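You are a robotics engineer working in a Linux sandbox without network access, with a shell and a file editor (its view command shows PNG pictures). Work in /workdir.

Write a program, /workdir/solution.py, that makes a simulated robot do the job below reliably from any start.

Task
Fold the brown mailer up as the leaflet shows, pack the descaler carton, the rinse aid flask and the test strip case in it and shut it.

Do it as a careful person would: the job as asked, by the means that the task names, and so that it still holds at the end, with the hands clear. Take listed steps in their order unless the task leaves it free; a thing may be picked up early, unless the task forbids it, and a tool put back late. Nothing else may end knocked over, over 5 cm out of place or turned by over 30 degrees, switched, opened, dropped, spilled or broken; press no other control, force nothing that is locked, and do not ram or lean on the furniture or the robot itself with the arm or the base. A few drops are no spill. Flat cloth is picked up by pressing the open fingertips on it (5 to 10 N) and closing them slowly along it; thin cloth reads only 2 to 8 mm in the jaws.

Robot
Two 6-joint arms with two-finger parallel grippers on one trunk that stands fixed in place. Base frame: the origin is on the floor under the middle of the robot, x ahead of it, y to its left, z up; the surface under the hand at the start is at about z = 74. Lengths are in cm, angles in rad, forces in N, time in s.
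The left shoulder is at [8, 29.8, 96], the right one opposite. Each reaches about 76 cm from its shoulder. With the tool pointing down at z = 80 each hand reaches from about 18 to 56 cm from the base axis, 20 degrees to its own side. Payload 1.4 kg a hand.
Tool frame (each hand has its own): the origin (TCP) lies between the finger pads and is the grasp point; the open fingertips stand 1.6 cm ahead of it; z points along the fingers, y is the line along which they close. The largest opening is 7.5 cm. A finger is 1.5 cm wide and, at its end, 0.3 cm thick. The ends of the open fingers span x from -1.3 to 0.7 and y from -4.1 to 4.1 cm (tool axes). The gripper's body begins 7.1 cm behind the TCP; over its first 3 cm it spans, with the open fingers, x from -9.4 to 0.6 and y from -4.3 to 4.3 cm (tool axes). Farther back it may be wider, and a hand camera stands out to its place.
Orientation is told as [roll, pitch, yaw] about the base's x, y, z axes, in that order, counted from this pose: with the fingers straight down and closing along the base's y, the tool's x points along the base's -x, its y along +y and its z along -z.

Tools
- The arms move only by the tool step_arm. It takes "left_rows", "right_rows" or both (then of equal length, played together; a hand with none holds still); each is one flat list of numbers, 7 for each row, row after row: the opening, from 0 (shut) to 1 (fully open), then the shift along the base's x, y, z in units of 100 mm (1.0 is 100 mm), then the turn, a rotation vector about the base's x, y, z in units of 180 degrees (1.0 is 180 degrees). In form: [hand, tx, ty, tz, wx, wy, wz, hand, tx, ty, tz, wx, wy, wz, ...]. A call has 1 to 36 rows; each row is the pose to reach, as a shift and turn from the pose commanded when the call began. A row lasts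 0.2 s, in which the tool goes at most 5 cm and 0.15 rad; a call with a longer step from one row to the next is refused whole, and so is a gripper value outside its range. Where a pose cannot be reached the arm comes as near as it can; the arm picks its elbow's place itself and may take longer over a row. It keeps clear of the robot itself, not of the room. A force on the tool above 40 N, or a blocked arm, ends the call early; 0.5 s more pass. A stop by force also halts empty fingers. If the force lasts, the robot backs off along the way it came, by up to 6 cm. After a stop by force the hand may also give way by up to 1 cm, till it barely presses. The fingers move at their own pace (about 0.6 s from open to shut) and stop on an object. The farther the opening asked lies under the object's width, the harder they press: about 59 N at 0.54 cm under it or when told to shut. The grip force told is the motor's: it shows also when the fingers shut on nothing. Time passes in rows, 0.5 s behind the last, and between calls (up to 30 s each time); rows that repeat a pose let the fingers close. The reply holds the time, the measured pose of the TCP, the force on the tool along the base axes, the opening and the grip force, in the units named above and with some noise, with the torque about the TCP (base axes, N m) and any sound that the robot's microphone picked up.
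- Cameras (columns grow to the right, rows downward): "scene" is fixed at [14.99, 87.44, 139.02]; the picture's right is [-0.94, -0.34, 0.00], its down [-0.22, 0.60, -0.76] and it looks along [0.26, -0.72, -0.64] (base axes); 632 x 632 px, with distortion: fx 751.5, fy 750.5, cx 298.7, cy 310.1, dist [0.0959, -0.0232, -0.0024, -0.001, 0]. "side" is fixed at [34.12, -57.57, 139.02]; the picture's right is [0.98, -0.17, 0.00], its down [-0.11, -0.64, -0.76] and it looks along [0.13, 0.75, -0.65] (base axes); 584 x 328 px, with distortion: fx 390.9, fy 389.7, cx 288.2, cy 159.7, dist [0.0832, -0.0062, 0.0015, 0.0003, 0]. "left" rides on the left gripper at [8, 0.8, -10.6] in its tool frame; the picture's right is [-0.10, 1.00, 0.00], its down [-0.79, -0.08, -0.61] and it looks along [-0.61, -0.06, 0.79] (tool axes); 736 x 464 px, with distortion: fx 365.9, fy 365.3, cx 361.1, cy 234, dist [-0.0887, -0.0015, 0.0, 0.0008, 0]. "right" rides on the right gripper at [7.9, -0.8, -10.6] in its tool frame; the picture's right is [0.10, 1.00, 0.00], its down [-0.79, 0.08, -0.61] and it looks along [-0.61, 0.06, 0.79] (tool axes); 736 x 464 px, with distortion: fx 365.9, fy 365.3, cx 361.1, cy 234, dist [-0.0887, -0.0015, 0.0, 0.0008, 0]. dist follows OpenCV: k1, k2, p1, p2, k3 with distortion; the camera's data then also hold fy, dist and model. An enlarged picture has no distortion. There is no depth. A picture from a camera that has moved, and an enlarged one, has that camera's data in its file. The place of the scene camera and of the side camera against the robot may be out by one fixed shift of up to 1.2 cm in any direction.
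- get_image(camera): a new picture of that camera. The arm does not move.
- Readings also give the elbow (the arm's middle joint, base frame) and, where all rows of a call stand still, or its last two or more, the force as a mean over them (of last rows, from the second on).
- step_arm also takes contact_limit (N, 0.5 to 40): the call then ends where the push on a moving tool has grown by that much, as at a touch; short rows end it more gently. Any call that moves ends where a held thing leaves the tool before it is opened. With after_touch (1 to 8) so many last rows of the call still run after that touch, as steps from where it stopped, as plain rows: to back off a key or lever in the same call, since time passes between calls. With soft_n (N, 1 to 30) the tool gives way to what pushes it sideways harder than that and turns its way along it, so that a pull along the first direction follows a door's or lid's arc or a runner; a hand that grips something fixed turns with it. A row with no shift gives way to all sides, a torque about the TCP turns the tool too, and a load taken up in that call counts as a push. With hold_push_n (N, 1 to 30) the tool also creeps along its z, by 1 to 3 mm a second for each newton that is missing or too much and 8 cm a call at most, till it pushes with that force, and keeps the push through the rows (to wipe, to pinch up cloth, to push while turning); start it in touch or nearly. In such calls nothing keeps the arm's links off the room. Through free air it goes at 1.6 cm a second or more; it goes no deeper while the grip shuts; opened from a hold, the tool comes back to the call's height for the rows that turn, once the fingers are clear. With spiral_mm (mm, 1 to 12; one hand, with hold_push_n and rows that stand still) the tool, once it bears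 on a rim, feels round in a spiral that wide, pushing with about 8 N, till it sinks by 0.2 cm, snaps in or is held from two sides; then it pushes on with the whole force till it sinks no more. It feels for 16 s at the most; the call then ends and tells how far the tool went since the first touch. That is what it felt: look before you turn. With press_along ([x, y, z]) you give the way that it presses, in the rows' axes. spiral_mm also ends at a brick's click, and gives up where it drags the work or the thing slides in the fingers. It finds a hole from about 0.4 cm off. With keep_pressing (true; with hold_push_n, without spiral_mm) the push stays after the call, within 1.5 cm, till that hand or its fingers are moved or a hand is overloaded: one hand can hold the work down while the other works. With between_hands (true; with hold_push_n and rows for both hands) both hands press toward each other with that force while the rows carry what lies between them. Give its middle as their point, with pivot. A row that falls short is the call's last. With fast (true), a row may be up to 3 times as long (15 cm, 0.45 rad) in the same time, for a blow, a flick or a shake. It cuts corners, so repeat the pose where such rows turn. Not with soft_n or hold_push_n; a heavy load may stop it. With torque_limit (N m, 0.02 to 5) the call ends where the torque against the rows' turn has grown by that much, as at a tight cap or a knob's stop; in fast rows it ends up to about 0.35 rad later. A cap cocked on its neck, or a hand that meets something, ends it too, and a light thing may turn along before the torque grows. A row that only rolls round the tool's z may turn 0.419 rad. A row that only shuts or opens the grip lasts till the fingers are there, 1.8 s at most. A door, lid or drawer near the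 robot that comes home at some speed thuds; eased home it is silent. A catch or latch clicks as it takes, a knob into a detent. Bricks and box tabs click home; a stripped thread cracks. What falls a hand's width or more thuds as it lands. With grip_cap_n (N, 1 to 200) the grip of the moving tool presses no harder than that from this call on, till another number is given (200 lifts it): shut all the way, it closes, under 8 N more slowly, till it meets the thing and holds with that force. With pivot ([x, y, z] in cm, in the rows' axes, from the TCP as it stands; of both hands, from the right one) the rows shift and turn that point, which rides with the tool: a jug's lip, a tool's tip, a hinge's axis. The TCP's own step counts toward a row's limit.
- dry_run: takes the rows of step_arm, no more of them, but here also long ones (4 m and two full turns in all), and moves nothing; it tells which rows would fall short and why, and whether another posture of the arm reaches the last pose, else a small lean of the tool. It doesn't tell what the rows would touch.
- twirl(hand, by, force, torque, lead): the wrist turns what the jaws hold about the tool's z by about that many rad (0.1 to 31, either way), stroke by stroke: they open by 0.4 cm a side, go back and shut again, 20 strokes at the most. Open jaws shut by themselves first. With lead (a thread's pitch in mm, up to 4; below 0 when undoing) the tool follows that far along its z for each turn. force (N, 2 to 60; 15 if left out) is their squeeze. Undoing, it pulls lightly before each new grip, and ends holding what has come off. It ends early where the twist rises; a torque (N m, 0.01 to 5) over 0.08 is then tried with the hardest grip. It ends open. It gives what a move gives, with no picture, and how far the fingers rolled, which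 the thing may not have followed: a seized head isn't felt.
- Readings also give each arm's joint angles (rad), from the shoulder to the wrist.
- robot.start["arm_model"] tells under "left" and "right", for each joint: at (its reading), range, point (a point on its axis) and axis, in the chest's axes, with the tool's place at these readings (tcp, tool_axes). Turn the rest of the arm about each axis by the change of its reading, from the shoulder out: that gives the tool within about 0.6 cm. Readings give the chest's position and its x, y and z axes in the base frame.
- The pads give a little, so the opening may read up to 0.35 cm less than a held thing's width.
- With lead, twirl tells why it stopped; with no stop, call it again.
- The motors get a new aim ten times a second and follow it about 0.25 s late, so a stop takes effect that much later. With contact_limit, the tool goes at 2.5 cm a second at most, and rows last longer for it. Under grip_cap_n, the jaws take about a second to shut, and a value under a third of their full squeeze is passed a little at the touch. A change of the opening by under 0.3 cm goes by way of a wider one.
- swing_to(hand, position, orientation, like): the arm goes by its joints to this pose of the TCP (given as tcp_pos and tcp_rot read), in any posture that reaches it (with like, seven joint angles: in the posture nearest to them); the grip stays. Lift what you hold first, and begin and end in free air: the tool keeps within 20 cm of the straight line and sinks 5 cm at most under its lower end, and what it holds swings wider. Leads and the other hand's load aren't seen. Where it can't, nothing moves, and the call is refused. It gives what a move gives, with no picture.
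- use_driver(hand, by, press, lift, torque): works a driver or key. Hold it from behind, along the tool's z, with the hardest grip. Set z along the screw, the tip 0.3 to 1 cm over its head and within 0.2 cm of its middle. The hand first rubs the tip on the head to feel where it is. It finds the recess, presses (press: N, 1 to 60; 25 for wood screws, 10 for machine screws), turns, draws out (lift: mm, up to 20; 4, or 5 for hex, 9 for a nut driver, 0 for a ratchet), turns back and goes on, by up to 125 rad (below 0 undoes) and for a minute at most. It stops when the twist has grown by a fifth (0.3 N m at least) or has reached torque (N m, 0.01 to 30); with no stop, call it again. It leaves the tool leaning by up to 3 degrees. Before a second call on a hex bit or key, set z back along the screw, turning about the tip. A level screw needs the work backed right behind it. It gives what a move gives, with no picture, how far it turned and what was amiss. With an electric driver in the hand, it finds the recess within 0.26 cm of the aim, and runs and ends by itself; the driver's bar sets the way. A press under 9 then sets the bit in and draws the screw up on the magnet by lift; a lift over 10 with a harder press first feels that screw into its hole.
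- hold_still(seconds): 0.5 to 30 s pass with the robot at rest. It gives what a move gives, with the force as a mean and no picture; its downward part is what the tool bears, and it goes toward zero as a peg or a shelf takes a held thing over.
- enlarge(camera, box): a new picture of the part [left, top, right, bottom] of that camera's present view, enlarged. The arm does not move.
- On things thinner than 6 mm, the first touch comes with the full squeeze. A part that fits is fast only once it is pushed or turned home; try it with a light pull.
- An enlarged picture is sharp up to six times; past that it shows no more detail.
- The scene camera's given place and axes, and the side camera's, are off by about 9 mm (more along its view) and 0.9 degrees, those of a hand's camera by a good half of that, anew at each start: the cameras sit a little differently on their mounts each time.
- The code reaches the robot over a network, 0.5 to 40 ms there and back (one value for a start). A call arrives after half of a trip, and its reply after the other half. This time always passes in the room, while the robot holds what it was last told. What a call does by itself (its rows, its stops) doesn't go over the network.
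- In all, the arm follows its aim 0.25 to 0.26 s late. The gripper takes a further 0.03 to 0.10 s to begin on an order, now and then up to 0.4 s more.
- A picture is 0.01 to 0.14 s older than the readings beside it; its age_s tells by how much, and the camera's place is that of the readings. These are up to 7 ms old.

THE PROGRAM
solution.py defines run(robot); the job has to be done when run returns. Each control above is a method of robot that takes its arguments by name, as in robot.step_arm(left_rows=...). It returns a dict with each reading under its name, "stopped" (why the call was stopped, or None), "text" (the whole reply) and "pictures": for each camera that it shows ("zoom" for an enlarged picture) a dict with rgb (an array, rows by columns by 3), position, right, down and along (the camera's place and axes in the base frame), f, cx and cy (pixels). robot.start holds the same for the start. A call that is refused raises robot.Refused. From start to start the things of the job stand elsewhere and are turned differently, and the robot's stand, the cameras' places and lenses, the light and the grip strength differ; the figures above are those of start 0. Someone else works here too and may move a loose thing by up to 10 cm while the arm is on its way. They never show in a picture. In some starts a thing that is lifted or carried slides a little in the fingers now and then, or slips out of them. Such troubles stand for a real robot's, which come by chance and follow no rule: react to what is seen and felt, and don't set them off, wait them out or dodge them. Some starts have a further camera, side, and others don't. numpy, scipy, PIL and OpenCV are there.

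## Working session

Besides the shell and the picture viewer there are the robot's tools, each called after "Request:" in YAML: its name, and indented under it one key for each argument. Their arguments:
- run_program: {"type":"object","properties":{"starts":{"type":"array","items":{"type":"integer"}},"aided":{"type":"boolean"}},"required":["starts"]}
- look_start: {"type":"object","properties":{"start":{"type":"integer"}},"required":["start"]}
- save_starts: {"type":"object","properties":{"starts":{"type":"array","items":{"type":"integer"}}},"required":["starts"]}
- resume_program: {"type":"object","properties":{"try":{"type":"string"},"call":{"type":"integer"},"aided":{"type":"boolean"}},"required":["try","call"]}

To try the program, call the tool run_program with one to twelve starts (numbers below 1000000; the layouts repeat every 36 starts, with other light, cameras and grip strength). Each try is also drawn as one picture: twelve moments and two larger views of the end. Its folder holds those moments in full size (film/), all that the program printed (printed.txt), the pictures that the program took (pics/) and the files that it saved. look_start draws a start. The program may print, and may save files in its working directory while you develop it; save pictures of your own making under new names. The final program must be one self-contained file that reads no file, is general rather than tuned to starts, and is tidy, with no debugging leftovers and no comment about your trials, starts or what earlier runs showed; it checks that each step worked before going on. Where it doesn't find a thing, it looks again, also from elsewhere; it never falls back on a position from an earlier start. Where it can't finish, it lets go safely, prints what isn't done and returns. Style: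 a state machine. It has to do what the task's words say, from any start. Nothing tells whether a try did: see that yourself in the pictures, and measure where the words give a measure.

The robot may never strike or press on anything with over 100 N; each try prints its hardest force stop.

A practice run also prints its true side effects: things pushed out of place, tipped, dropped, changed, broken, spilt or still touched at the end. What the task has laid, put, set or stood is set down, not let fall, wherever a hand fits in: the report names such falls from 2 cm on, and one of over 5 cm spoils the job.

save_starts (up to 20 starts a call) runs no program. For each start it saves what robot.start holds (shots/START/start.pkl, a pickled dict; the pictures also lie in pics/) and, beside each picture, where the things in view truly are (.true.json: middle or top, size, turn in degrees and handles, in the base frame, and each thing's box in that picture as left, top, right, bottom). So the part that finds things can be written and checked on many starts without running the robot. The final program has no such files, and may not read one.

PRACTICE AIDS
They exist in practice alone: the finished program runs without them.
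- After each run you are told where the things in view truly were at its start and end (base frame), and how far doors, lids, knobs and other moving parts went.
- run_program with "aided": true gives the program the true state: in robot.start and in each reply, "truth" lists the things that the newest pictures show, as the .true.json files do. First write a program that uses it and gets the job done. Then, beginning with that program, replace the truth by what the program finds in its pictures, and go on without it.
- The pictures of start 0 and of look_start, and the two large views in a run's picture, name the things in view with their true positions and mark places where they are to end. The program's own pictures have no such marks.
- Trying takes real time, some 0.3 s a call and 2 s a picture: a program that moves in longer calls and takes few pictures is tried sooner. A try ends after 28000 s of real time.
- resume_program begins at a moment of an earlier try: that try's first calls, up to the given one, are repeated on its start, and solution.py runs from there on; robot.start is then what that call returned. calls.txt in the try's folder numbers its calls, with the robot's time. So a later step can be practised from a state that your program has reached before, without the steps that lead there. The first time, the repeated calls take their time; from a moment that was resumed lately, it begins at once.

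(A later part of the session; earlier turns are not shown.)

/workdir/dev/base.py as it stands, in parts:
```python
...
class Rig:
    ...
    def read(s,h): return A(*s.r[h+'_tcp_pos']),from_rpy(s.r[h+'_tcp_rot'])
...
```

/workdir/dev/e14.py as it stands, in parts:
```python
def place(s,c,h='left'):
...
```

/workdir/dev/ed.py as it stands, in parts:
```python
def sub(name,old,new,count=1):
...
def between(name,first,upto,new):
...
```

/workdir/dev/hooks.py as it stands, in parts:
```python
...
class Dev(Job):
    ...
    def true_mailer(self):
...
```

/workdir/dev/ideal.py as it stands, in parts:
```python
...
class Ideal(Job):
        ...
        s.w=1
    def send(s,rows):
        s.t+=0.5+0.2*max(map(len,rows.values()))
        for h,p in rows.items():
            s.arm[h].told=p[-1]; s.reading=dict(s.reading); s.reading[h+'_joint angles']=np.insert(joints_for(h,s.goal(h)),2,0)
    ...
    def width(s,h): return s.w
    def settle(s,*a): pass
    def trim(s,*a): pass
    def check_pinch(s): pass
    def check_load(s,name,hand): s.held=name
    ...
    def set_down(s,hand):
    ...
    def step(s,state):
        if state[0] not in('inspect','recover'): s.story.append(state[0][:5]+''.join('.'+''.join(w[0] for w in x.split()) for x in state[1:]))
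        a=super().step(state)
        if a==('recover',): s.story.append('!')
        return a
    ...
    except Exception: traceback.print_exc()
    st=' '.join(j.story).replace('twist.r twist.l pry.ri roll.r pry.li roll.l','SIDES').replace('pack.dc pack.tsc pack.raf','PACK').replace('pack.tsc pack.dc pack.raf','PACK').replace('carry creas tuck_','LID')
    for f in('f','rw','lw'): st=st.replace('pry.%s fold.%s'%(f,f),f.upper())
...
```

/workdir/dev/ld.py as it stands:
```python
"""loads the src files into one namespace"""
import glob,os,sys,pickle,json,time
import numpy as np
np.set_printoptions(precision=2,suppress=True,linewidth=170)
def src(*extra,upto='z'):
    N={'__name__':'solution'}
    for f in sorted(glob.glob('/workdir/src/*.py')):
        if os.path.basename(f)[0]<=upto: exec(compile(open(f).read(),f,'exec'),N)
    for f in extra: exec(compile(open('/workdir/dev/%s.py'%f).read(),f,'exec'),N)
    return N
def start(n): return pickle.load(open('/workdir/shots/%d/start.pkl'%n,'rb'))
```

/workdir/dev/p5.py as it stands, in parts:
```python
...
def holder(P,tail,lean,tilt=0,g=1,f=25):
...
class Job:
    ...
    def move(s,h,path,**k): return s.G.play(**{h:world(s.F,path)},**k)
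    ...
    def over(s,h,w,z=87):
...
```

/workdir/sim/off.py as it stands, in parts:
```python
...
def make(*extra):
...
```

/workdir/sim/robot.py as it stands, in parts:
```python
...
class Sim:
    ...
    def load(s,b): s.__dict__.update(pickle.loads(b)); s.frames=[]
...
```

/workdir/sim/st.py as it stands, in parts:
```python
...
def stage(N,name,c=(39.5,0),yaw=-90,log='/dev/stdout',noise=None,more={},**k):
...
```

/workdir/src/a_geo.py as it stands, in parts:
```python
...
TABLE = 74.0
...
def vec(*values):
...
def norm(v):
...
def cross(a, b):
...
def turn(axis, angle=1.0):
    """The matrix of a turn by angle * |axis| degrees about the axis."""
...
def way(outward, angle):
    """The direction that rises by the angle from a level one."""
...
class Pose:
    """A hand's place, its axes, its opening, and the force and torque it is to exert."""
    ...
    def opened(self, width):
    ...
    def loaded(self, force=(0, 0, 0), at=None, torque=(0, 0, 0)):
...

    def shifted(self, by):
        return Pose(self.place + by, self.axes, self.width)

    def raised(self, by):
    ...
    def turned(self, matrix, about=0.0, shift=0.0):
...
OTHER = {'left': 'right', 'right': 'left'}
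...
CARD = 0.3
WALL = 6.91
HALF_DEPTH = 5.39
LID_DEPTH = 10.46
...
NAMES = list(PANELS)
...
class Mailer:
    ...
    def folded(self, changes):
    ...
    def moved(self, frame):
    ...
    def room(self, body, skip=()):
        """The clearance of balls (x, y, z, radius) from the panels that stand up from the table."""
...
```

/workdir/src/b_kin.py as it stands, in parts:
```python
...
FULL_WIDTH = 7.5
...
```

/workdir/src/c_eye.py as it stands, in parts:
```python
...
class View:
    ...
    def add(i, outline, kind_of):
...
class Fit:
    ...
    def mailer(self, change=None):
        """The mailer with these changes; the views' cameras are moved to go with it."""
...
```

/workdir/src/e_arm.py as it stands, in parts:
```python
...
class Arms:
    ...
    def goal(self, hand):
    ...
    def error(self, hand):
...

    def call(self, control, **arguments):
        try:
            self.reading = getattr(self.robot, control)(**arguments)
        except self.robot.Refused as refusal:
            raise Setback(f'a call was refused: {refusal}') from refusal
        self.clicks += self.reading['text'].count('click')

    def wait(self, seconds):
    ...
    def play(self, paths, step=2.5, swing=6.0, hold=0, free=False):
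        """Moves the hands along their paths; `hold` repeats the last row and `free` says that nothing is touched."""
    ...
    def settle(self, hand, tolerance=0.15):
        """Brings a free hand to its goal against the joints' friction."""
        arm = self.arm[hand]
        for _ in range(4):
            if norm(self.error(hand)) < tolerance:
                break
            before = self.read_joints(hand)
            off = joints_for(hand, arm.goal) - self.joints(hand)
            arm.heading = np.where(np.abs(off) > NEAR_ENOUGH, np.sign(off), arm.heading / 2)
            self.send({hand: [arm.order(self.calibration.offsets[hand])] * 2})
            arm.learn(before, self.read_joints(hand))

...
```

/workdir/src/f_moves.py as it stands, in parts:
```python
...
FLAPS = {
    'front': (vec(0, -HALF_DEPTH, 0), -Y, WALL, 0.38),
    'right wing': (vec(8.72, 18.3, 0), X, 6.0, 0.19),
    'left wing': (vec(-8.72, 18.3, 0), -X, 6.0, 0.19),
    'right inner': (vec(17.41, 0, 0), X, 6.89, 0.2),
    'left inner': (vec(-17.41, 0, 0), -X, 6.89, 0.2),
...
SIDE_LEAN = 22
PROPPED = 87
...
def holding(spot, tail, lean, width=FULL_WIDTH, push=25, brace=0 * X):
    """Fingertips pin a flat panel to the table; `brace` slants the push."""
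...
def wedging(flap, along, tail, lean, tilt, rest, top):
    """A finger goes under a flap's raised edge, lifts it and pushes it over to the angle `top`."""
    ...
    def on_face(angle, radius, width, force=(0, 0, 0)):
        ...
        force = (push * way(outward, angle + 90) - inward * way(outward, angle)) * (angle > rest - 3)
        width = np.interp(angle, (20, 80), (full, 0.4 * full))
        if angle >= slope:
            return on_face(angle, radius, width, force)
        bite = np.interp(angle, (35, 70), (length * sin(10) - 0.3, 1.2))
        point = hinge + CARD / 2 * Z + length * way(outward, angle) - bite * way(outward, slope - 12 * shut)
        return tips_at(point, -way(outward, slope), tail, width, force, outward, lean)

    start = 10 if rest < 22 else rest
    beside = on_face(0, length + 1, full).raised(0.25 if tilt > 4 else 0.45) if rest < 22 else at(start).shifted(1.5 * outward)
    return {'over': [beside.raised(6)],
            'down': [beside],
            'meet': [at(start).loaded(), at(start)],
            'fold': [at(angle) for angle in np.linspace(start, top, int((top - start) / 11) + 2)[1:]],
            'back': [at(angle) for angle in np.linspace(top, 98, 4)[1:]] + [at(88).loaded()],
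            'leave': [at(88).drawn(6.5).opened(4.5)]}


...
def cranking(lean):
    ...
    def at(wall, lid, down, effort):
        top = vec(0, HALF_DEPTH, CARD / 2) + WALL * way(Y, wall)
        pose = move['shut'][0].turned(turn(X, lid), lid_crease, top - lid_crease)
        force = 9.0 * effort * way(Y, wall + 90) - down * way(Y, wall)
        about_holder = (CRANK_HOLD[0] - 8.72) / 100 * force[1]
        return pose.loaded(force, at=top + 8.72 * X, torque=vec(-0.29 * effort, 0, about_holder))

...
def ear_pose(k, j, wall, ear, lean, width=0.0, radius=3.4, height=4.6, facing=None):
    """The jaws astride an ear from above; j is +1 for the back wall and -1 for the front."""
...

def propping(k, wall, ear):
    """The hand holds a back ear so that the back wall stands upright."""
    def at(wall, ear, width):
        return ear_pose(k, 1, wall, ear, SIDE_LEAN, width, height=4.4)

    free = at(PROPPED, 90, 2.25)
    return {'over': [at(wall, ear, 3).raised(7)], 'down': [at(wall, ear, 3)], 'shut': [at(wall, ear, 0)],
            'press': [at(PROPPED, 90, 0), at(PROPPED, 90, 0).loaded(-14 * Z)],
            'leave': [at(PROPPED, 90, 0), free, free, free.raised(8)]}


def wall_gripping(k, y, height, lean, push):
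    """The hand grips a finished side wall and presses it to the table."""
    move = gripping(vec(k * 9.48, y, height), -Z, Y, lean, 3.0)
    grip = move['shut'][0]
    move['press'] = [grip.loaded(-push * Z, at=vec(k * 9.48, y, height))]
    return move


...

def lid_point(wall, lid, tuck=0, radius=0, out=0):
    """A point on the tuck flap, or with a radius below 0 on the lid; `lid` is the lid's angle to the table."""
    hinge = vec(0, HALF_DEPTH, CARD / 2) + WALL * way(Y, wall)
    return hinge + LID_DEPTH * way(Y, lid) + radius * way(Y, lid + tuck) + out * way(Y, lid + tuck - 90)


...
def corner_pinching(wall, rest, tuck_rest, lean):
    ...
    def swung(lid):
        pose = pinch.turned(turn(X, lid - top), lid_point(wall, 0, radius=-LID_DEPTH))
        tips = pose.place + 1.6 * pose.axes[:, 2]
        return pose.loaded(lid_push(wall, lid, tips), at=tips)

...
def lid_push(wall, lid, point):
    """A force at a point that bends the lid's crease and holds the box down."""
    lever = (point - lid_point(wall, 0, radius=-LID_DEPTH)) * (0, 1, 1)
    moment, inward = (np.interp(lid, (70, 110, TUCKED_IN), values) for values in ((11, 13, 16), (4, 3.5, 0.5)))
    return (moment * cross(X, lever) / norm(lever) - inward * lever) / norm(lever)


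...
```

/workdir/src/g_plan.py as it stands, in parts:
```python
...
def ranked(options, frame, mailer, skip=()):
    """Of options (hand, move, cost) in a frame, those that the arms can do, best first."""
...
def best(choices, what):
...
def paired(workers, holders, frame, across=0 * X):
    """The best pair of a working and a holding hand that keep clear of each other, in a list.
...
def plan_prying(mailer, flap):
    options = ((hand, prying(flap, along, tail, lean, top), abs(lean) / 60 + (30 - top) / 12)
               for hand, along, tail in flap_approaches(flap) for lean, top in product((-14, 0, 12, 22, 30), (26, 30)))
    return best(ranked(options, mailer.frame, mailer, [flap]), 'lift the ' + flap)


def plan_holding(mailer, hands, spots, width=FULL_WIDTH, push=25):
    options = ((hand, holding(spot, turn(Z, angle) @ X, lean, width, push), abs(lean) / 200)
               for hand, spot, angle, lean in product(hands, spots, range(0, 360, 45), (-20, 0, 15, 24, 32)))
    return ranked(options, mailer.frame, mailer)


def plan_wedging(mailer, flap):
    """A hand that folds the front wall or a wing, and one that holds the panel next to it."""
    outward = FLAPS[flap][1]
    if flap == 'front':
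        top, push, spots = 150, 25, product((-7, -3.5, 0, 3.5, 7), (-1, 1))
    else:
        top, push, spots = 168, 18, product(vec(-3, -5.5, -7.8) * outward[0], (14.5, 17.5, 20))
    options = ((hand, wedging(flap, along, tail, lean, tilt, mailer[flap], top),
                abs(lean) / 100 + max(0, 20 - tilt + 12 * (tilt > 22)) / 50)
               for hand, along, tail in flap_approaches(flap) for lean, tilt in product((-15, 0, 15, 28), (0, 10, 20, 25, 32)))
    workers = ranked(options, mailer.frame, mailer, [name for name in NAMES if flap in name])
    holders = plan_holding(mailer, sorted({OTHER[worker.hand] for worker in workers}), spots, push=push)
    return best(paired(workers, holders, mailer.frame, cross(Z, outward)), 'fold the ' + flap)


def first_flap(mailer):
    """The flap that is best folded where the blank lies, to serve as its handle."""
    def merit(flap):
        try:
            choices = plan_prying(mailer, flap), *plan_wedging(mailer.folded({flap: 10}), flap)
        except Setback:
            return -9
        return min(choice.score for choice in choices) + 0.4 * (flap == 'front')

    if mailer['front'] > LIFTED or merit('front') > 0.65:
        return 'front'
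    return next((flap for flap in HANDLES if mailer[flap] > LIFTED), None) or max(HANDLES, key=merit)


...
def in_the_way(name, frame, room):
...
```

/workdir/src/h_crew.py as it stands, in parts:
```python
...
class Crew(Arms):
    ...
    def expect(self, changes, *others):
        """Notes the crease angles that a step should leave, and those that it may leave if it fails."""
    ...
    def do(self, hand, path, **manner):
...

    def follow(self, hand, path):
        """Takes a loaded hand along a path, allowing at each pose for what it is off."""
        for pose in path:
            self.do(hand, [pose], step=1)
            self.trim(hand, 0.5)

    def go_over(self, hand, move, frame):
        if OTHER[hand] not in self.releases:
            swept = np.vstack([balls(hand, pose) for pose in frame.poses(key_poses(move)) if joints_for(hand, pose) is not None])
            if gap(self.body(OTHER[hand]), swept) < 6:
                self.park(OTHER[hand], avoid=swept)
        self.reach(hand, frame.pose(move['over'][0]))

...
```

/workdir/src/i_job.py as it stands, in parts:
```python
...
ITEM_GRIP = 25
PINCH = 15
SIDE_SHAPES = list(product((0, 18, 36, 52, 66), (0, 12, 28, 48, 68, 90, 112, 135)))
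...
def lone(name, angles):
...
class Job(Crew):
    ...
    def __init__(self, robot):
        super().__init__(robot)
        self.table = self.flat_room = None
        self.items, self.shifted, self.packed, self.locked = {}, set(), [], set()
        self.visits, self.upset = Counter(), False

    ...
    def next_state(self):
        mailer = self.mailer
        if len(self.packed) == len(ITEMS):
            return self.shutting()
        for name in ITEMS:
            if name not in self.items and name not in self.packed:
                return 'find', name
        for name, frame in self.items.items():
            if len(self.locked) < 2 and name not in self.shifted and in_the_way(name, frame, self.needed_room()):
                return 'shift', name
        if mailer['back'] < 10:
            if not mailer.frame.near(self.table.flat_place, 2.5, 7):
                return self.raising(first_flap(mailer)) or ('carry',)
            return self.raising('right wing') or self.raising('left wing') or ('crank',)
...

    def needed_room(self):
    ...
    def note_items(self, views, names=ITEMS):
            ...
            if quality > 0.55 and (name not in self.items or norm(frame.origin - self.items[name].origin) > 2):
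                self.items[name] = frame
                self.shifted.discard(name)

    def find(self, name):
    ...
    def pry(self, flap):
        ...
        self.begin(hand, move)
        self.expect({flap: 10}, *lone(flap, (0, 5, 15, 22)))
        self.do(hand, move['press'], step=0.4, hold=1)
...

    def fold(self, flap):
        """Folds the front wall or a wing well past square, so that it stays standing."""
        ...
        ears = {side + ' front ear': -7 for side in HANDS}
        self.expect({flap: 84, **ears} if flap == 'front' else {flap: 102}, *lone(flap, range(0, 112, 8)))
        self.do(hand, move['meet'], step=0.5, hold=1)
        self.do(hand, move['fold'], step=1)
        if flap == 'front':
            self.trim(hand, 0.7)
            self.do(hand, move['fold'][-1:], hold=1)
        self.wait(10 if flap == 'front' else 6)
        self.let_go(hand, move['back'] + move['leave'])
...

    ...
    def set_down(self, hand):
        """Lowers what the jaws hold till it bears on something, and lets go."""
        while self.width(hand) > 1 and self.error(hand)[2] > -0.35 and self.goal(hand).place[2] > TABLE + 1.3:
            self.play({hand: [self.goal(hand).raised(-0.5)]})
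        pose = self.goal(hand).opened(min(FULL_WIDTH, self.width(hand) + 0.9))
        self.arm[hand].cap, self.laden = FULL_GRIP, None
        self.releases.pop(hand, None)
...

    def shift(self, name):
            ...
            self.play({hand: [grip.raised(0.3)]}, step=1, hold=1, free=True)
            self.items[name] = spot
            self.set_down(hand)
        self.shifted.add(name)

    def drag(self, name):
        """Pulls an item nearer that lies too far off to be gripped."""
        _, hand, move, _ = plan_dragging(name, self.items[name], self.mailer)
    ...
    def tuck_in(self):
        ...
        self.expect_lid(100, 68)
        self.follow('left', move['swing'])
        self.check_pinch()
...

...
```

```bash
cd /workdir && sed -n 1,200p sim/model.py | cut -c1-220 && sed -n 1,140p sim/robot.py | cut -c1-200
```

```text
"""own offline model of the cell (design aid only)"""
import numpy as np, mujoco
from scipy.spatial import ConvexHull
from scipy.spatial.transform import Rotation as Ro
D=np.pi/180
T=0.15
def mir(p): return [(-x,y) for x,y in p]
def flip(p): return [(x,-y) for x,y in p]
def sym(p): return p+mir(p)[::-1]
EAR=[(9.49,5.68),(14.2,5.68),(14.62,6.08),(14.62,10.5),(12.1,11.95),(9.49,12.18)]
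WING=[(8.72,12.57),(9.9,12.7),(11.0,13.1),(12.9,14.6),(14.7,16.85),(14.72,19.9),(8.72,22.05)]
# name: parent, pivot(x,y), axis(x,y), outline, crease length
PAN={'base':(None,(0,0),None,sym([(9.82,-5.39),(9.82,5.39)]),0),
 'front wall':('base',(0,-5.39),(-1,0),sym([(9.49,-12.3),(9.49,-5.39)]),19),
 'back wall':('base',(0,5.39),(1,0),sym([(9.49,5.39),(9.49,12.3)]),19),
 'lid':('back wall',(0,12.3),(1,0),sym([(8.72,12.3),(8.72,22.76)]),17.4),
 'tuck flap':('lid',(0,22.76),(1,0),sym([(8.35,22.76),(8.35,26.6),(7.6,28.3),(5.9,29.0)]),16.7)}
for nm,s in (('right',1),('left',-1)):
    f=(lambda p:p) if s>0 else mir
    PAN[nm+' front ear']=('front wall',(s*9.49,0),(0,-s),f(flip(EAR)),6.4)
    PAN[nm+' back ear']=('back wall',(s*9.49,0),(0,-s),f(EAR),6.4)
    PAN[nm+' lid wing']=('lid',(s*8.72,0),(0,-s),f(WING),9.5)
    PAN[nm+' outer wall']=('base',(s*9.82,0),(0,-s),f([(9.82,-5.5),(16.73,-5.5),(16.73,5.5),(9.82,5.5)]),10.8)
    PAN[nm+' wall top']=(nm+' outer wall',(s*16.73,0),(0,-s),f([(16.73,-5.13),(17.41,-5.13),(17.41,5.13),(16.73,5.13)]),10.3)
    PAN[nm+' inner wall']=(nm+' wall top',(s*17.41,0),(0,-s),f([(17.41,-5.13),(24.12,-4.82),(24.12,4.82),(17.41,5.13)]),10.3)
ITEMS={'descaler carton':((8.5,5,1.8),0.05,'.9 .4 .1 1'),'rinse aid flask':((9.1,4.6,2),0.06,'.1 .25 .8 1'),'test strip case':((7.6,4.4,1.6),0.03,'.05 .55 .5 1')}
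V=lambda a:' '.join('%.6g'%x for x in np.ravel(a))
C=lambda *a:V(np.array(a,float)/100)
TIP=[(0.6,0,1.6),(-0.6,0,1.6),(0.6,0.3,1.6),(-0.6,0.3,1.6),(-1.75,0,0.3),(-1.75,0.35,0.3),(0.6,0,-1.15),(0.6,0.88,-1.15),(-1,0.88,-1.15),(-3.05,0,-1.15),(-3.05,0.45,-1.15)]
MID=[(0.6,0,-1.15),(0.6,0.88,-1.15),(-1,0.88,-1.15),(-3.05,0,-1.15),(-3.05,0.45,-1.15),(-4.9,0,-3.2),(-4.9,0.7,-3.2),(0.6,2.85,-5.3),(-2,2.85,-5.3),(0.6,0,-6.8),(0.6,2.6,-6.8),(-5,0,-6.8),(-5,2,-6.8)]
TAIL=[(-4.9,0,-3.2),(-4.9,0.7,-3.2),(-6.35,0,-4.2),(-9.5,0,-5.25),(-9.5,0.8,-5.25),(-9.5,0,-6.8),(-9.5,1,-6.8),(-4.9,0,-6.8),(-4.9,2,-6.8)]
def xml(c,yaw,items,edge=22,mu_f=0.55,mu_c=0.5):
    asset=[]; 
    def panel(n):
        par,pv,ax,out,L=PAN[n]; p0=PAN[par][1] if par else (0,0); k=n.replace(' ','_')
        asset.append('<mesh name="%s" vertex="%s"/>'%(k,C(*[(x-pv[0],y-pv[1],z) for x,y in out for z in (-T,T)])))
        s='<body name="%s" '%k
        if par: s+='pos="%s"><joint name="%s" axis="%d %d 0" range="%d %d" damping="%g" armature="1e-4" stiffness="%g" solreflimit="0.004 1" solimplimit="0.99 0.999 0.001"/>'%(C(pv[0]-p0[0],pv[1]-p0[1],0),k,*ax,-140,172,
        else: s+='pos="%s" euler="0 0 %g"><joint name="base" type="free" armature="0.0005" damping="0.001"/>'%(C(c[0],c[1],74.15),yaw)
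        s+='<geom name="%s" type="mesh" mesh="%s" density="170" friction="%g" rgba=".76 .6 .4 1"/>'%(k,k,mu_c)
        return s+''.join(panel(m) for m in PAN if PAN[m][0]==n)+'</body>'
    blank=panel('base'); arms=''; act=''; eq=''
    for i,(nm,P) in enumerate((('tip',TIP),('mid',MID),('tail',TAIL))):
        for s in (1,-1): asset.append('<mesh name="%s%d" vertex="%s"/>'%(nm,s,C(*[(x,s*y,z) for x,y,z in P])))
    for h,sg,ct,ca in (('left',1,2,5),('right',-1,4,3)):
        g='priority="1" solimp="0.97 0.998 0.0004" contype="%d" conaffinity="%d" rgba="%s" friction="%g"'%(ct,ca,'.25 .25 .3 1' if sg>0 else '.32 .25 .25 1',mu_f)
        J=lambda i,ax,fr,kd:'<joint name="%s%d" axis="%s" frictionloss="%g" damping="%g" armature="0.03" solreffriction="0.004 1" solimpfriction="0.999 0.9999 0.001"/>'%(h,i,V(ax),fr,kd)
        I=lambda m:'<inertial pos="0 0 0" mass="%g" diaginertia="%s"/>'%(m,V([m*2e-3]*3))
        fing=''.join('<body name="%s_f%d" gravcomp="1"><joint name="%s_f%d" type="slide" axis="0 %d 0" range="0 0.0375" damping="60" armature="0.5"/>%s%s</body>'%(h,s,h,s,s,I(0.05),''.join('<geom name="%s_%s%d" type="mes
        arms+=f'''<body pos="{C(6,30*sg,96)}" gravcomp="1">{J(0,(0,0,-sg),.35,5)}{I(.5)}
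<body pos="{C(2,0,0)}" gravcomp="1">{J(1,(0,1,0),1.8,5)}{I(1)}<geom name="{h}_upper" type="capsule" fromto="{C(0,0,0,0,0,26.4)}" size=".035" {g}/>
<body pos="{C(0,0,26.4)}" gravcomp="1">{J(2,(0,1,0),1.26,5)}{I(1)}<geom name="{h}_fore" type="capsule" fromto="{C(-6,0,5,-6,0,24.5)}" size=".032" {g}/>
<body pos="{C(-6,0,24.5)}" gravcomp="1">{J(3,(0,1,0),.16,1.5)}{I(.5)}<geom name="{h}_j4" type="cylinder" fromto="{C(0,-3.5,0,0,3.5,0)}" size=".031" {g}/>
<body pos="{C(0,0,7.4)}" euler="0 180 0" gravcomp="1"><geom name="{h}_j5" type="cylinder" fromto="{C(2,0,0,7.5,0,0)}" size=".029" {g}/>{I(.3)}
<body euler="{-sg*90} 0 0" gravcomp="1">{J(4,(sg,0,0),.1,1.5)}{I(.3)}
<body euler="0 180 0" gravcomp="1">{J(5,(0,0,-sg),.1,1.5)}{I(.4)}<geom name="{h}_cyl" type="cylinder" fromto="{C(0,0,-3,0,0,8)}" size=".0295" {g}/>
<body name="{h}_tcp" pos="{C(4.4,0,16.63)}" gravcomp="1">{I(.1)}<geom name="{h}_plate" type="box" pos="{C(-4.4,0,-7.85)}" size="{C(5,4.3,.75)}" {g}/>
<geom name="{h}_cam" type="box" pos="{C(8.7,.8*sg,-11.5)}" euler="0 -37.6 0" size="{C(1.2,1.2,1.2)}" {g}/><geom name="{h}_stalk" type="capsule" fromto="{C(-2,0,-13,7.5,.8*sg,-13)}" size=".009" {g}/>{fing}</body></body></
        for i,k in enumerate((80,80,80,10,10,10)): act+='<position name="%s%d" joint="%s%d" kp="%g" forcerange="-28 28"/>'%(h,i,h,i,k)
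        act+='<position name="%s_g" joint="%s_f1" kp="80000" forcerange="-90 118"/>'%(h,h)
        eq+='<joint joint1="%s_f1" joint2="%s_f-1" solref="0.004 1" solimp="0.99 0.999 0.001"/>'%(h,h)
    its=''.join('<body name="%s" pos="%s" euler="0 0 %g"><freejoint/><geom name="%s" type="box" size="%s" mass="%g" friction="0.5" rgba="%s"/></body>'%(n.replace(' ','_'),C(x,y,74+ITEMS[n][0][2]/2),a,n.replace(' ','_'),C
    ex=''.join('<exclude body1="%s_outer_wall" body2="%s_inner_wall"/>'%(s,s) for s in ('left','right'))
    ex+=''.join('<exclude body1="%s_%s" body2="%s"/>'%(s,a,b) for s in ('left','right') for a,b in (('inner_wall','base'),))
    for s in ('left','right'):
        k=1 if s=='right' else -1
        eq+='<connect name="%s_latch" site1="%s_a" site2="%s_b" active="false" solref="0.01 1"/>'%(s,s,s)
        blank=blank.replace('<geom name="%s_inner_wall"'%s,'<site name="%s_a" pos="%s"/><geom name="%s_inner_wall"'%(s,C(k*6.8,0,0),s)).replace('<geom name="base"','<site name="%s_b" pos="%s"/><geom name="base"'%(s,C(k*9
    return f'''<mujoco><compiler angle="degree"/><option timestep="0.002" integrator="implicitfast" cone="elliptic" impratio="20"><flag multiccd="enable"/></option>
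<default><geom solref="0.008 1.2" solimp="0.98 0.995 0.001" conaffinity="7"/></default><asset>{''.join(asset)}</asset>
<worldbody><geom name="look" type="box" contype="0" conaffinity="0" pos="{C(edge+40,0,72)}" size="{C(40,70,2)}" rgba=".45 .46 .48 1"/><geom name="table" type="plane" pos="0 0 .74" size="1 1 1" friction="{mu_c}"/>{arms}{b
<contact>{ex}</contact><equality>{eq}</equality><actuator>{act}</actuator></mujoco>'''
import sys,os; sys.path.insert(0,os.path.dirname(__file__))
import numpy as np, mujoco, cv2, pickle, copy
from model import *
import importlib.util
K={}; exec(open('/workdir/dev/base.py').read(),K)
ik,fk,jac,rot,rvec,to_rpy,LO,HI=[K[n] for n in 'ik fk jac rot rvec to_rpy LO HI'.split()]
HANDS=('left','right'); KP=np.array([80,80,80,10,10,10.])
class Refused(Exception): pass
class Sim:
    Refused=Refused
    def __init__(s,c=(40,0),yaw=-90,items={},edge=22,seed=None,err=0,stiff=1,**kw):
        s.m=mujoco.MjModel.from_xml_string(xml(c,yaw,items,edge,**kw)); s.d=mujoco.MjData(s.m); m=s.m; s.items=list(items)
        s.names=[n for n in PAN if n!='base']; s.jid=np.array([m.joint(n.replace(' ','_')).id for n in s.names]); s.ja=m.jnt_qposadr[s.jid]
        m.jnt_stiffness[s.jid]*=stiff
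        s.rest=np.zeros(len(s.jid)); s.ref=s.rest.copy(); s.exc=s.rest+10.6*D; s.Mp=m.jnt_stiffness[s.jid]*0.8
        s.qa={h:np.array([m.joint(h+str(i)).qposadr[0] for i in range(6)]) for h in HANDS}; s.ca={h:m.actuator(h+'0').id for h in HANDS}
        rng=np.random.default_rng(seed); s.off={h:err*rng.normal(size=6)*np.array([.25,.25,.25,.4,.4,2])*D for h in HANDS}
        s.cmd={}; s.g={h:1. for h in HANDS}; s.gnow={h:1. for h in HANDS}; s.qt={}
        for h,p in (('left',(29,27,100)),('right',(29,-27,100))):
            s.cmd[h]=(np.array(p,float),K['DOWN']); q=ik(h,*s.cmd[h]); s.d.qpos[s.qa[h]]=q+s.off[h]; s.qt[h]=q; s.d.ctrl[s.ca[h]:s.ca[h]+7]=[*(q+s.off[h]),0.0375]
            for k in (1,-1): s.d.joint('%s_f%d'%(h,k)).qpos=0.0375
        s.frames=[]; s.hits={}; s.sounds=[]; s.calls=0; s.maxf=0; s.every=0; s.tnext=0
        mujoco.mj_forward(m,s.d); s.start=s.reply(None); s.start['pictures']={}
    def set_angles(s,a):
        for n,v in a.items():
            v,r=v if isinstance(v,tuple) else (v,v); i=s.names.index(n); s.d.qpos[s.ja[i]]=v*D; s.rest[i]=s.ref[i]=r*D; s.exc[i]=max(abs(r)/0.595,10.6)*D
        s.m.qpos_spring[s.ja]=s.rest; mujoco.mj_forward(s.m,s.d); s.start=s.reply(None); s.start['pictures']={}
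    def crease(s,dt):
        q=s.d.qpos[s.ja]; r=s.rest; up=q>r
        neg=np.minimum(s.ref,0); s.exc=np.maximum(s.exc,np.where(up,q-neg,-q)); s.m.jnt_stiffness[s.jid]=s.Mp/(0.47*s.exc+5*D)
        a=neg+0.53*(q-neg-np.where(neg<0,2.5,10)*D); b=np.minimum(neg+0.595*(q-neg),q-7*D)
        rn=np.where(up,np.maximum(r,np.minimum(a,q)),r); rn=np.where(up&(rn<b),rn+(b-rn)*dt/5.5,rn)
        s.ref=np.where((rn>r)&(s.ref>=0),rn,s.ref)
        top=np.maximum(s.ref,0); lo=top-0.53*np.maximum(top-q-np.where(s.ref>10*D,2.5,9)*D,0)
        s.rest=np.where(~up,np.minimum(rn,lo),rn); s.ref=np.where((s.rest<-12*D)&(s.rest<s.ref),s.rest,s.ref); s.m.qpos_spring[s.ja]=s.rest
        for k in HANDS:
            e=s.m.equality(k+'_latch').id
            if not s.d.eq_active[e] and np.linalg.norm(s.d.site(k+'_a').xpos-s.d.site(k+'_b').xpos)<0.002: s.d.eq_active[e]=1; s.sounds.append('click')
    def q(s,h): return s.d.qpos[s.qa[h]]-s.off[h]
    def wrench(s,h):
        tau=s.d.actuator_force[s.ca[h]:s.ca[h]+6]-s.m.dof_damping[s.qa[h]]*s.d.qvel[s.qa[h]]; J=jac(h,s.q(h)); J[:3]/=100
        return -np.linalg.lstsq(J.T,tau,rcond=1e-3)[0]
    def advance(s,T,q1=None):
        n=int(round(T/0.01)); q0=dict(s.qt)
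        for i in range(n):
            for h in HANDS:
                if q1 and h in q1: s.qt[h]=q0[h]+(q1[h]-q0[h])*(i+1)/n
                c=s.d.ctrl[s.ca[h]:s.ca[h]+6]; c+=(s.qt[h]+s.off[h]-c)*0.08
                s.gnow[h]+=np.clip(s.g[h]-s.gnow[h],-1/60,1/60); s.d.ctrl[s.ca[h]+6]=max(0.0004,0.0375*s.gnow[h])
            mujoco.mj_step(s.m,s.d,5); s.crease(0.01)
        s.note()
        if s.every and s.d.time>=s.tnext: s.tnext=s.d.time+s.every; s.snap()
    def note(s):
        f=np.zeros(6)
        for i,c in enumerate(s.d.contact):
            a,b=s.m.geom(c.geom1).name,s.m.geom(c.geom2).name
            ra,rb=[x.split('_')[-1].rstrip('-1') in ('mid','tail','plate','cam','stalk','cyl','j4','j5','fore','upper','tip') for x in (a,b)]
            if not(ra or rb): continue
            if rb and not ra: a,b=b,a
            mujoco.mj_contactForce(s.m,s.d,i,f)
            if f[0]>0.1 and (ra and rb or 'tip' not in a):
                e=s.hits.setdefault((a,b),[s.d.time,s.d.time,0]); e[1]=s.d.time; e[2]=max(e[2],f[0])
    def report(s):
        if s.hits: print('   hits:','; '.join('%s/%s t%.0f-%.0f %.1fN'%(*k,*v) for k,v in s.hits.items()))
        s.hits={}
    def truth(s):
        b=s.d.body('base'); R=b.xmat.reshape(3,3)
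        out=[dict(name='brown mailer',centre=[round(float(x),1) for x in b.xpos*100],yaw=round(float(np.arctan2(R[1,0],R[0,0])/D)),tilt=round(float(np.arccos(min(1,R[2,2]))/D)))]
        out+=[dict(name='brown mailer '+n,now=round(float(s.d.qpos[a]/D),1)) for n,a in zip(s.names,s.ja)]
        for n in s.items:
            b=s.d.body(n.replace(' ','_')); R=b.xmat.reshape(3,3); out.append(dict(name=n,centre=[round(float(x),1) for x in b.xpos*100],yaw=round(float(np.arctan2(R[1,0],R[0,0])/D)),tilt=round(float(
        return out
    def reply(s,stopped,text=''):
        r=dict(t=round(s.d.time,1),stopped=stopped,text=text+''.join('\nsound: '+x for x in s.sounds),truth=s.truth(),pictures={}); s.sounds=[]; r['text']='t:'+r['text']
        for h in HANDS:
            q=s.q(h); p,R=fk(h,q); w=s.wrench(h)
            r.update({h+'_tcp_pos':list(p.round(2)),h+'_tcp_rot':list(to_rpy(R).round(3)),h+'_force':list(w[:3].round(1)),h+'_torque':list(w[3:].round(2)),h+'_joint angles':list(np.insert(q,2,0).round
              h+'_gripper_width':round(float(200*s.d.joint(h+'_f1').qpos[0]),2),h+'_gripper_force':round(max(0,float(-s.d.actuator_force[s.ca[h]+6]/2)),1)})
        return r
    def step_arm(s,left_rows=None,right_rows=None,grip_cap_n=None,**kw):
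        rows={h:np.reshape(r,(-1,7)) for h,r in (('left',left_rows),('right',right_rows)) if r is not None}; c0=dict(s.cmd); s.calls+=1; stopped=None; text=''
        for h,r in rows.items():
            if len(r)>36: raise Refused('rows')
            d=np.diff(np.vstack([np.zeros(7),r]),axis=0)
            if np.linalg.norm(d[:,1:4],axis=1).max()>0.5: raise Refused('step too long')
            Rs=[np.eye(3)]+[rot(x[4:]*np.pi) for x in r]
            if max(np.linalg.norm(rvec(b@a.T)) for a,b in zip(Rs,Rs[1:]))>0.151: raise Refused('turn too long')
            if grip_cap_n: s.m.actuator_forcerange[s.ca[h]+6]=(-2*min(59,grip_cap_n),118)
        for i in range(len(next(iter(rows.values())))):
            q1={}
            for h,r in rows.items():
                s.cmd[h]=(c0[h][0]+10*r[i,1:4],rot(r[i,4:]*np.pi)@c0[h][1]); s.g[h]=r[i,0]; q=ik(h,*s.cmd[h])
                if q is None or (q<LO-1e-3).any() or (q>HI+1e-3).any(): text='\nrow out of reach'
                else: q1[h]=q
            s.advance(0.2,q1)
            f=max(np.linalg.norm(s.wrench(h)[:3]) for h in rows); s.maxf=max(s.maxf,f)
            if f>40: stopped='force'; text='\nforce stop'
            if text:
                for h in HANDS if stopped else rows: s.qt[h]=s.q(h); s.cmd[h]=fk(h,s.qt[h])
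                break
        s.advance(0.5)
        return s.reply(stopped,text)
    def hold_still(s,seconds):
        for i in range(int(np.ceil(seconds/0.5))): s.advance(0.5)
        return s.reply(None)
    def get_image(s,camera): return dict(truth=s.truth(),pictures={camera:None})
    def snap(s,tag=''): s.frames.append((s.d.geom_xpos.copy(),s.d.geom_xmat.copy(),'%s t%.1f'%(tag,s.d.time),s.d.body('base').xpos.copy(),s.d.body('base').xmat.copy()))
    def save(s): return pickle.dumps({k:v for k,v in s.__dict__.items() if k not in('frames','faces')})
    def load(s,b): s.__dict__.update(pickle.loads(b)); s.frames=[]
    def hulls(s):
        m=s.m; s.faces=[]
        for i in range(m.ngeom):
            t=m.geom_type[i]; z=m.geom_size[i]
            if t==7: a=m.mesh_vertadr[m.geom_dataid[i]]; v=m.mesh_vert[a:a+m.mesh_vertnum[m.geom_dataid[i]]].astype(float)
            elif t==6: v=np.array([[a,b,c] for a in(-1,1) for b in(-1,1) for c in(-1,1)])*z
            else: v=np.array([[z[0]*np.cos(a),z[0]*np.sin(a),c*z[1]] for a in np.arange(10)*np.pi/5 for c in(-1,1)])
            H=ConvexHull(v); F=[]
            for e in np.unique(H.equations.round(4),axis=0):
                p=v[abs(v@e[:3]+e[3])<1.5e-4]
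                if len(p)<3: continue
                c=p.mean(0); u=p[0]-c; w=np.cross(e[:3],u); F.append((p[np.argsort(np.arctan2((p-c)@w,(p-c)@u))],e[:3]))
            s.faces.append(F)
    def draw(s,fr,az,el,span=44,W=400,H=300,at=(0,0,8),yaw=None):
        """orthographic; az=0 looks from the box's front"""
        if not hasattr(s,'faces'): s.hulls()
        X,M,tag,bp,bm=fr; y=np.arctan2(bm[3],bm[0]) if yaw is None else yaw*D; B=rot([0,0,y]); c=np.array([bp[0],bp[1],.74])+B@np.array(at)/100
        R=rot([0,0,y+az*D])@rot([-el*D,0,0]); E=np.c_[R[:,0],-R[:,2],R[:,1]]; k=W/span*100
        im=np.full((H,W,3),235,np.uint8); Z=np.full((H,W),9.,np.float32); U,Vv=np.meshgrid(np.arange(W,dtype=np.float32),np.arange(H,dtype=np.float32))
        for i,F in enumerate(s.faces):
            G=M[i].reshape(3,3)
            if s.m.geom(i).name.endswith(('upper','fore','table')): continue
            for p,n in F:
                n=E.T@G@n
                if n[2]>-0.02: continue
                q=(p@G.T+X[i]-c)@E; uv=q[:,:2]*k+(W/2,H/2); a=np.maximum(np.floor(uv.min(0)).astype(int),0); b=np.minimum(np.ceil(uv.max(0)).astype(int)+1,(W,H))
                if (b<=a).any(): continue
                mk=np.zeros((b[1]-a[1],b[0]-a[0]),np.uint8); P=((uv-a)*16).round().astype(np.int32); cv2.fillConvexPoly(mk,P,1,8,4); cv2.polylines(mk,[P],True,2,1,8,4)
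                sl=np.s_[a[1]:b[1],a[0]:b[0]]; z=np.clip(q[0,2]-(n[0]*(U[sl]-uv[0,0])+n[1]*(Vv[sl]-uv[0,1]))/k/n[2],q[:,2].min(),q[:,2].max())
                ok=(mk>0)&(z<Z[sl]+2e-4); Z[sl][ok]=z[ok]; col=s.m.geom_rgba[i,2::-1]*255*(0.75+0.45*(n@[-.35,-.6,-.7]))
                im[sl][ok]=np.clip(col,0,255); im[sl][ok&(mk==2)]=np.clip(col*0.55,0,255)
```

```bash
cd /workdir && sim/run - <<'E'
from ed import *
between('f','def propping(','def wall_gripping(','''def propping(k, wall, ear):
    """The hand holds a back ear and turns it so that the back wall stands upright."""
    grip = ear_pose(k, 1, wall, ear, SIDE_LEAN, height=4.4)
    held = grip.turned(turn(X, PROPPED - wall), vec(0, HALF_DEPTH, CARD / 2))
    free = held.opened(2.25)
    return {'over': [grip.opened(3).raised(7)], 'down': [grip.opened(3)], 'shut': [grip],
            'press': [held, held.loaded(-14 * Z)], 'leave': [held, free, free, free.raised(8)]}


''')
sub('f',"beside = on_face(0, length + 1, full).raised(0.25 if tilt > 4 else 0.45) if rest < 22 else","beside = on_face(0, length + 1, full).raised(0.55) if rest < 22 else")
sub('f',"start = 10 if rest < 22 else rest","start = max(rest, 11)")
sub('g',"abs(lean) / 60 + (30 - top) / 12)","abs(lean) / 60 + (35 - top) / 20)")
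sub('g',"product((-14, 0, 12, 22, 30), (26, 30)))","product((-14, 0, 12, 22, 30), (26, 30, 35)))")
between('g','def plan_holding(','def first_flap(','''def plan_holding(mailer, flap, hands, spots, push):
    """Ways to pin the mailer at some spots, clear of a flap that is being folded over."""
    options = ((hand, holding(spot, turn(Z, angle) @ X, lean, FULL_WIDTH, push), abs(lean) / 200)
               for hand, spot, angle, lean in product(hands, spots, range(0, 360, 45), (-20, 0, 15, 24, 32)))
    passing = [mailer.folded({flap: angle}) for angle in (110, 130, 150)]
    return [holder for holder in ranked(options, mailer.frame, mailer) if min(each.room(holder.swept) for each in passing) > 0]


def plan_wedging(mailer, flap):
    """A hand that folds the front wall or a wing, and one that holds the panel next to it."""
    outward = FLAPS[flap][1]
    if flap == 'front':
        top, push, spots = 149, 25, product((-7, -3.5, 0, 3.5, 7), (2, 3.3))
    else:
        top, push, spots = 168, 18, product(vec(-3, -5.5, -7.8) * outward[0], (14.5, 17.5, 20))
    options = ((hand, wedging(flap, along, tail, lean, tilt, mailer[flap], top),
                abs(lean) / 100 + max(0, 20 - tilt + 12 * (tilt > 22)) / 50)
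               for hand, along, tail in flap_approaches(flap) for lean, tilt in product((-15, 0, 15, 28), (0, 10, 20, 25, 32)))
    workers = ranked(options, mailer.frame, mailer, [name for name in NAMES if flap in name])
    holders = plan_holding(mailer, flap, sorted({OTHER[worker.hand] for worker in workers}), spots, push)
    return best(paired(workers, holders, mailer.frame, cross(Z, outward)), 'fold the ' + flap)


''')
sub('i',"""        self.do(hand, move['fold'], step=1)
        if flap == 'front':
            self.trim(hand, 0.7)
            self.do(hand, move['fold'][-1:], hold=1)
        self.wait(10 if flap == 'front' else 6)""","""        self.follow(hand, move['fold'] + move['fold'][-1:])
        self.wait(10 if flap == 'front' else 6)""")
sub('i',"self.expect({flap: 84, **ears}","self.expect({flap: 87, **ears}")
sub('i',"self.expect({flap: 10}, *lone(flap, (0, 5, 15, 22)))","self.expect({flap: 12}, *lone(flap, (0, 6, 18, 24)))")
sub('e',"""        \"\"\"Brings a free hand to its goal against the joints' friction.\"\"\"
        arm = self.arm[hand]
        for _ in range(4):
            if norm(self.error(hand)) < tolerance:
                break
""","""        \"\"\"Brings a free hand to its goal against the joints' friction, or just above what it touches there.\"\"\"
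        arm = self.arm[hand]
        for _ in range(4):
            if self.bearing(hand):
                self.play({hand: [arm.goal.raised(0.3)]}, hold=1)
                continue
            if norm(self.error(hand)) < tolerance:
                break
""")
sub('e',"""    def call(self, control""","""    def bearing(self, hand):
        return self.reading[hand + '_force'][2] > 8

    def call(self, control""")
sub('i',"""        while self.width(hand) > 1 and self.error(hand)[2] > -0.35 and self.goal(hand).place[2] > TABLE + 1.3:
            self.play({hand: [self.goal(hand).raised(-0.5)]})
        pose = self.goal(hand).opened(min(FULL_WIDTH, self.width(hand) + 0.9))
""","""        while self.width(hand) > 1 and self.goal(hand).place[2] > TABLE + 1.3:
            if self.bearing(hand) or self.error(hand)[2] < -0.35:
                break
            self.play({hand: [self.goal(hand).raised(-0.4)]})
        pose = self.goal(hand).raised(max(0, -self.error(hand)[2])).opened(min(FULL_WIDTH, self.width(hand) + 0.9))
""")
sub('i',"""            if len(self.locked) < 2 and name not in self.shifted and in_the_way(name, frame, self.needed_room()):""",
"""            if len(self.locked) < 2 and in_the_way(name, frame, self.needed_room() + (0, 2.6, 99)[min(self.shifts[name], 2)]):""")
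sub('i',"self.items, self.shifted, self.packed, self.locked = {}, set(), [], set()","self.items, self.shifts, self.packed, self.locked = {}, Counter(), [], set()")
sub('i',"""                self.items[name] = frame
                self.shifted.discard(name)
""","""                self.items[name] = frame
""")
sub('i',"""                self.shifted.discard(name)
                raise""","""                raise""")
sub('i',"""            self.items[name] = spot
            self.set_down(hand)
        self.shifted.add(name)
""","""            self.items[name] = spot
            self.shifts[name] += 1
            self.set_down(hand)
        else:
            self.shifts[name] += 1
""")
sub('i',"PINCH = 15","PINCH = 10")
between('h','    def follow(','    def go_over(','''    def follow(self, hand, path, hinge=None):
        """Takes a loaded hand along a path, allowing at each pose for what it is off.

        Round a hinge that runs along the mailer's x, the hand gives way along the radius.
        """
        frame, arm, given = self.mailer.frame, self.arm[hand], 0.0
        for pose in path:
            radius = 0 * X if hinge is None else (pose.place - hinge) * (0, 1, 1)
            radius = frame.axes @ radius / max(norm(radius), 1)
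            self.play({hand: [frame.pose(pose).moved(given * radius)]}, step=1)
            off = self.error(hand) @ radius
            arm.goal, given = arm.goal.moved(-off * radius), given - off
            self.trim(hand, 0.5)

''')
sub('a',"""    def shifted(self, by):
        return Pose(self.place + by, self.axes, self.width)
""","""    def moved(self, by):
        return Pose(self.place + by, self.axes, self.width, self.force, self.torque)

    def shifted(self, by):
        return self.moved(by).loaded()
""")
sub('i',"self.follow('left', move['swing'])","self.follow('left', move['swing'], lid_hinge(self.mailer['back']))")
sub('f','''def lid_point(wall, lid, tuck=0, radius=0, out=0):
    """A point on the tuck flap, or with a radius below 0 on the lid; `lid` is the lid's angle to the table."""
    hinge = vec(0, HALF_DEPTH, CARD / 2) + WALL * way(Y, wall)
    return hinge + LID''','''def lid_hinge(wall):
    return vec(0, HALF_DEPTH, CARD / 2) + WALL * way(Y, wall)


def lid_point(wall, lid, tuck=0, radius=0, out=0):
    """A point on the tuck flap, or with a radius below 0 on the lid; `lid` is the lid's angle to the table."""
    return lid_hinge(wall) + LID''')
sub('f',"pinch.turned(turn(X, lid - top), lid_point(wall, 0, radius=-LID_DEPTH))","pinch.turned(turn(X, lid - top), lid_hinge(wall))")
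sub('f',"(point - lid_point(wall, 0, radius=-LID_DEPTH))","(point - lid_hinge(wall))")
sub('f',"        top = vec(0, HALF_DEPTH, CARD / 2) + WALL * way(Y, wall)\n","        top = lid_hinge(wall)\n")
E
cat > dev/folds.py <<'E'
"""offline regression of the wedge folds at the states that dev/ideal.py meets.  folds.py N.."""
from st import *
import subprocess,re
N=make(); g=N
def states(n):
    f='/tmp/ideal_%d.pkl'%n
    return [(s,Fr,a) for s,Fr,a in pickle.load(open(f,'rb')) if s[0]=='fold']
seen=set(); rng=np.random.default_rng(int(os.environ.get('SEED',0))); only=os.environ.get('FLAP','')
for n in map(int,sys.argv[1:]):
  for s,Fr,a in states(n):
    key=(s[1],tuple(np.round(Fr)),a['back']>10,a['front']>20)
    if key in seen or only not in s[1]: continue
    seen.add(key)
    more={g['OLD'][k][13:]:v for k,v in a.items() if k!='base'}
    if a['back']>10: more['back wall']=(77,86)
    noise=rng.uniform(-1,1,3)*(.3,.3,1.5); t0=time.time()
    S,j=stage(N,'flat',Fr[:2],Fr[2],more=more,log='/tmp/fold_%d_%s.txt'%(n,s[1][0]),noise=noise)
    try:
        w,h=g['plan_wedging'](j.mailer,s[1]); p=w.move['fold'][-1]; hp=h.move['press'][-1]; err=''
        j.fold(s[1])
    except g['Setback'] as e: err=str(e)
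    T=j.true_mailer(); L=open('/tmp/fold_%d_%s.txt'%(n,s[1][0])).read()
    E=np.array([np.fromstring(x,sep=' ') for x in re.findall(r'follow\S* . e\[(.*?)\]',L)]).reshape(-1,3)
    hits={re.sub(r' \d+N','',x).strip() for l in re.findall('hits (.*)',L) for x in l.split(';') if int(re.findall(r'(\d+)N',x)[0])>1}
    print(n,s[1][:5],np.round(Fr),w.hand[0],'%.1f/%.1f'%(w.score,h.score),'z',p.axes[:,2].round(1),'w%.0f'%p.width,'H',hp.place[:2].round(),'-> %.0f'%T[s[1]],'slid %.1f %.0f'%(np.linalg.norm(T.frame.origin[:2]-Fr[:2]),g['wrap'](T.frame.yaw-Fr[2])),'e%.1f'%np.linalg.norm(E,axis=1).max(initial=0),*hits,err,flush=True)
E
sim/run - <<'E'
from ed import *
sub('dev/ideal.py',"        a=super().step(state)\n","        if s.mailer: s.met.append((state,np.r_[s.mailer.frame.origin[:2],s.mailer.frame.yaw],dict(zip(NAMES,s.mailer.angles))))\n        a=super().step(state)\n")
sub('dev/ideal.py',"s.w=1\n    def send","s.w=1; s.met=[]\n    def send")
sub('dev/ideal.py',"    st=' '.join","    pickle.dump(j.met,open('/tmp/ideal_%d.pkl'%n,'wb'))\n    st=' '.join")
sub('dev/ideal.py',"    def settle(s,*a): pass\n","    def settle(s,*a): pass\n    def bearing(s,h): return False\n")
E
(sim/run dev/ideal.py $(seq 0 2 35) > /tmp/i0.txt 2>&1 &  sim/run dev/ideal.py $(seq 1 2 35) > /tmp/i1.txt 2>&1; wait; sort -n /tmp/i0.txt /tmp/i1.txt | sed 's/surve //; s/shift\./>/g; s/SIDES PACK LID.*OK; /ok/')
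```

```text
0 >tsc >dc F carry carry RW LW crank carry ok
1 >dc LW carry RW crank carry F ok
2 >tsc >dc >raf F carry RW LW crank carry ok
3 >tsc >dc >raf F carry RW LW crank carry ok
4 >raf F carry RW LW crank SIDES pack.tsc pack.dc >dc pack.dc pack.raf LID t781 cpu12 | OK; 
5 F carry RW LW crank SIDES pack.tsc >tsc drag.tsc PACK >raf pack.raf LID t778 cpu12 | OK; 
6 >tsc >dc F carry RW LW crank carry ok
7 >tsc >dc F carry RW LW crank carry ok
8 >tsc >raf F carry RW LW crank carry SIDES pack.tsc pack.dc >dc pack.dc pack.raf LID t840 cpu14 | OK; 
9 >tsc >dc >raf F carry RW LW crank ok
10 >tsc >dc >raf LW carry RW crank carry F ok
11 >tsc >dc >raf F carry carry RW LW crank ok
12 >dc >raf F carry RW LW crank ok
13 >tsc >dc >raf RW carry LW crank carry F ok
14 >raf RW carry F carry LW crank SIDES pack.tsc >tsc PACK LID t795 cpu21 | OK; 
15 >tsc >dc F carry RW LW crank ok
16 >tsc >dc F carry RW LW crank carry ok
17 >tsc >dc >raf RW carry F carry LW crank ok
18 >raf F carry RW LW crank SIDES pack.tsc >tsc pack.tsc pack.dc >dc pack.dc pack.raf LID t798 cpu12 | OK; 
19 >tsc F carry RW LW crank ok
20 F carry RW LW crank SIDES pack.tsc >tsc drag.tsc PACK LID t756 cpu12 | OK; 
21 >tsc RW LW crank carry F ok
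22 >tsc >raf RW carry LW crank carry F ok
23 >tsc >dc >raf F carry RW LW crank ok
24 >raf F carry carry RW LW crank carry SIDES pack.tsc pack.dc >dc pack.dc pack.raf LID t837 cpu13 | OK; 
25 >tsc >dc RW LW crank carry F ok
26 >dc F carry RW LW crank carry ok
27 >tsc >dc F carry RW LW crank ok
28 >tsc F carry RW LW crank ok
29 >tsc >dc RW carry F carry LW crank ok
30 >tsc >dc LW carry RW crank carry F ok
31 >dc >raf F carry RW LW crank carry ok
32 >tsc >dc RW carry LW crank carry F ok
33 >dc >raf F carry RW LW crank carry ok
34 >tsc >dc F carry RW LW crank ok
35 >tsc >dc LW carry RW crank carry F ok
```

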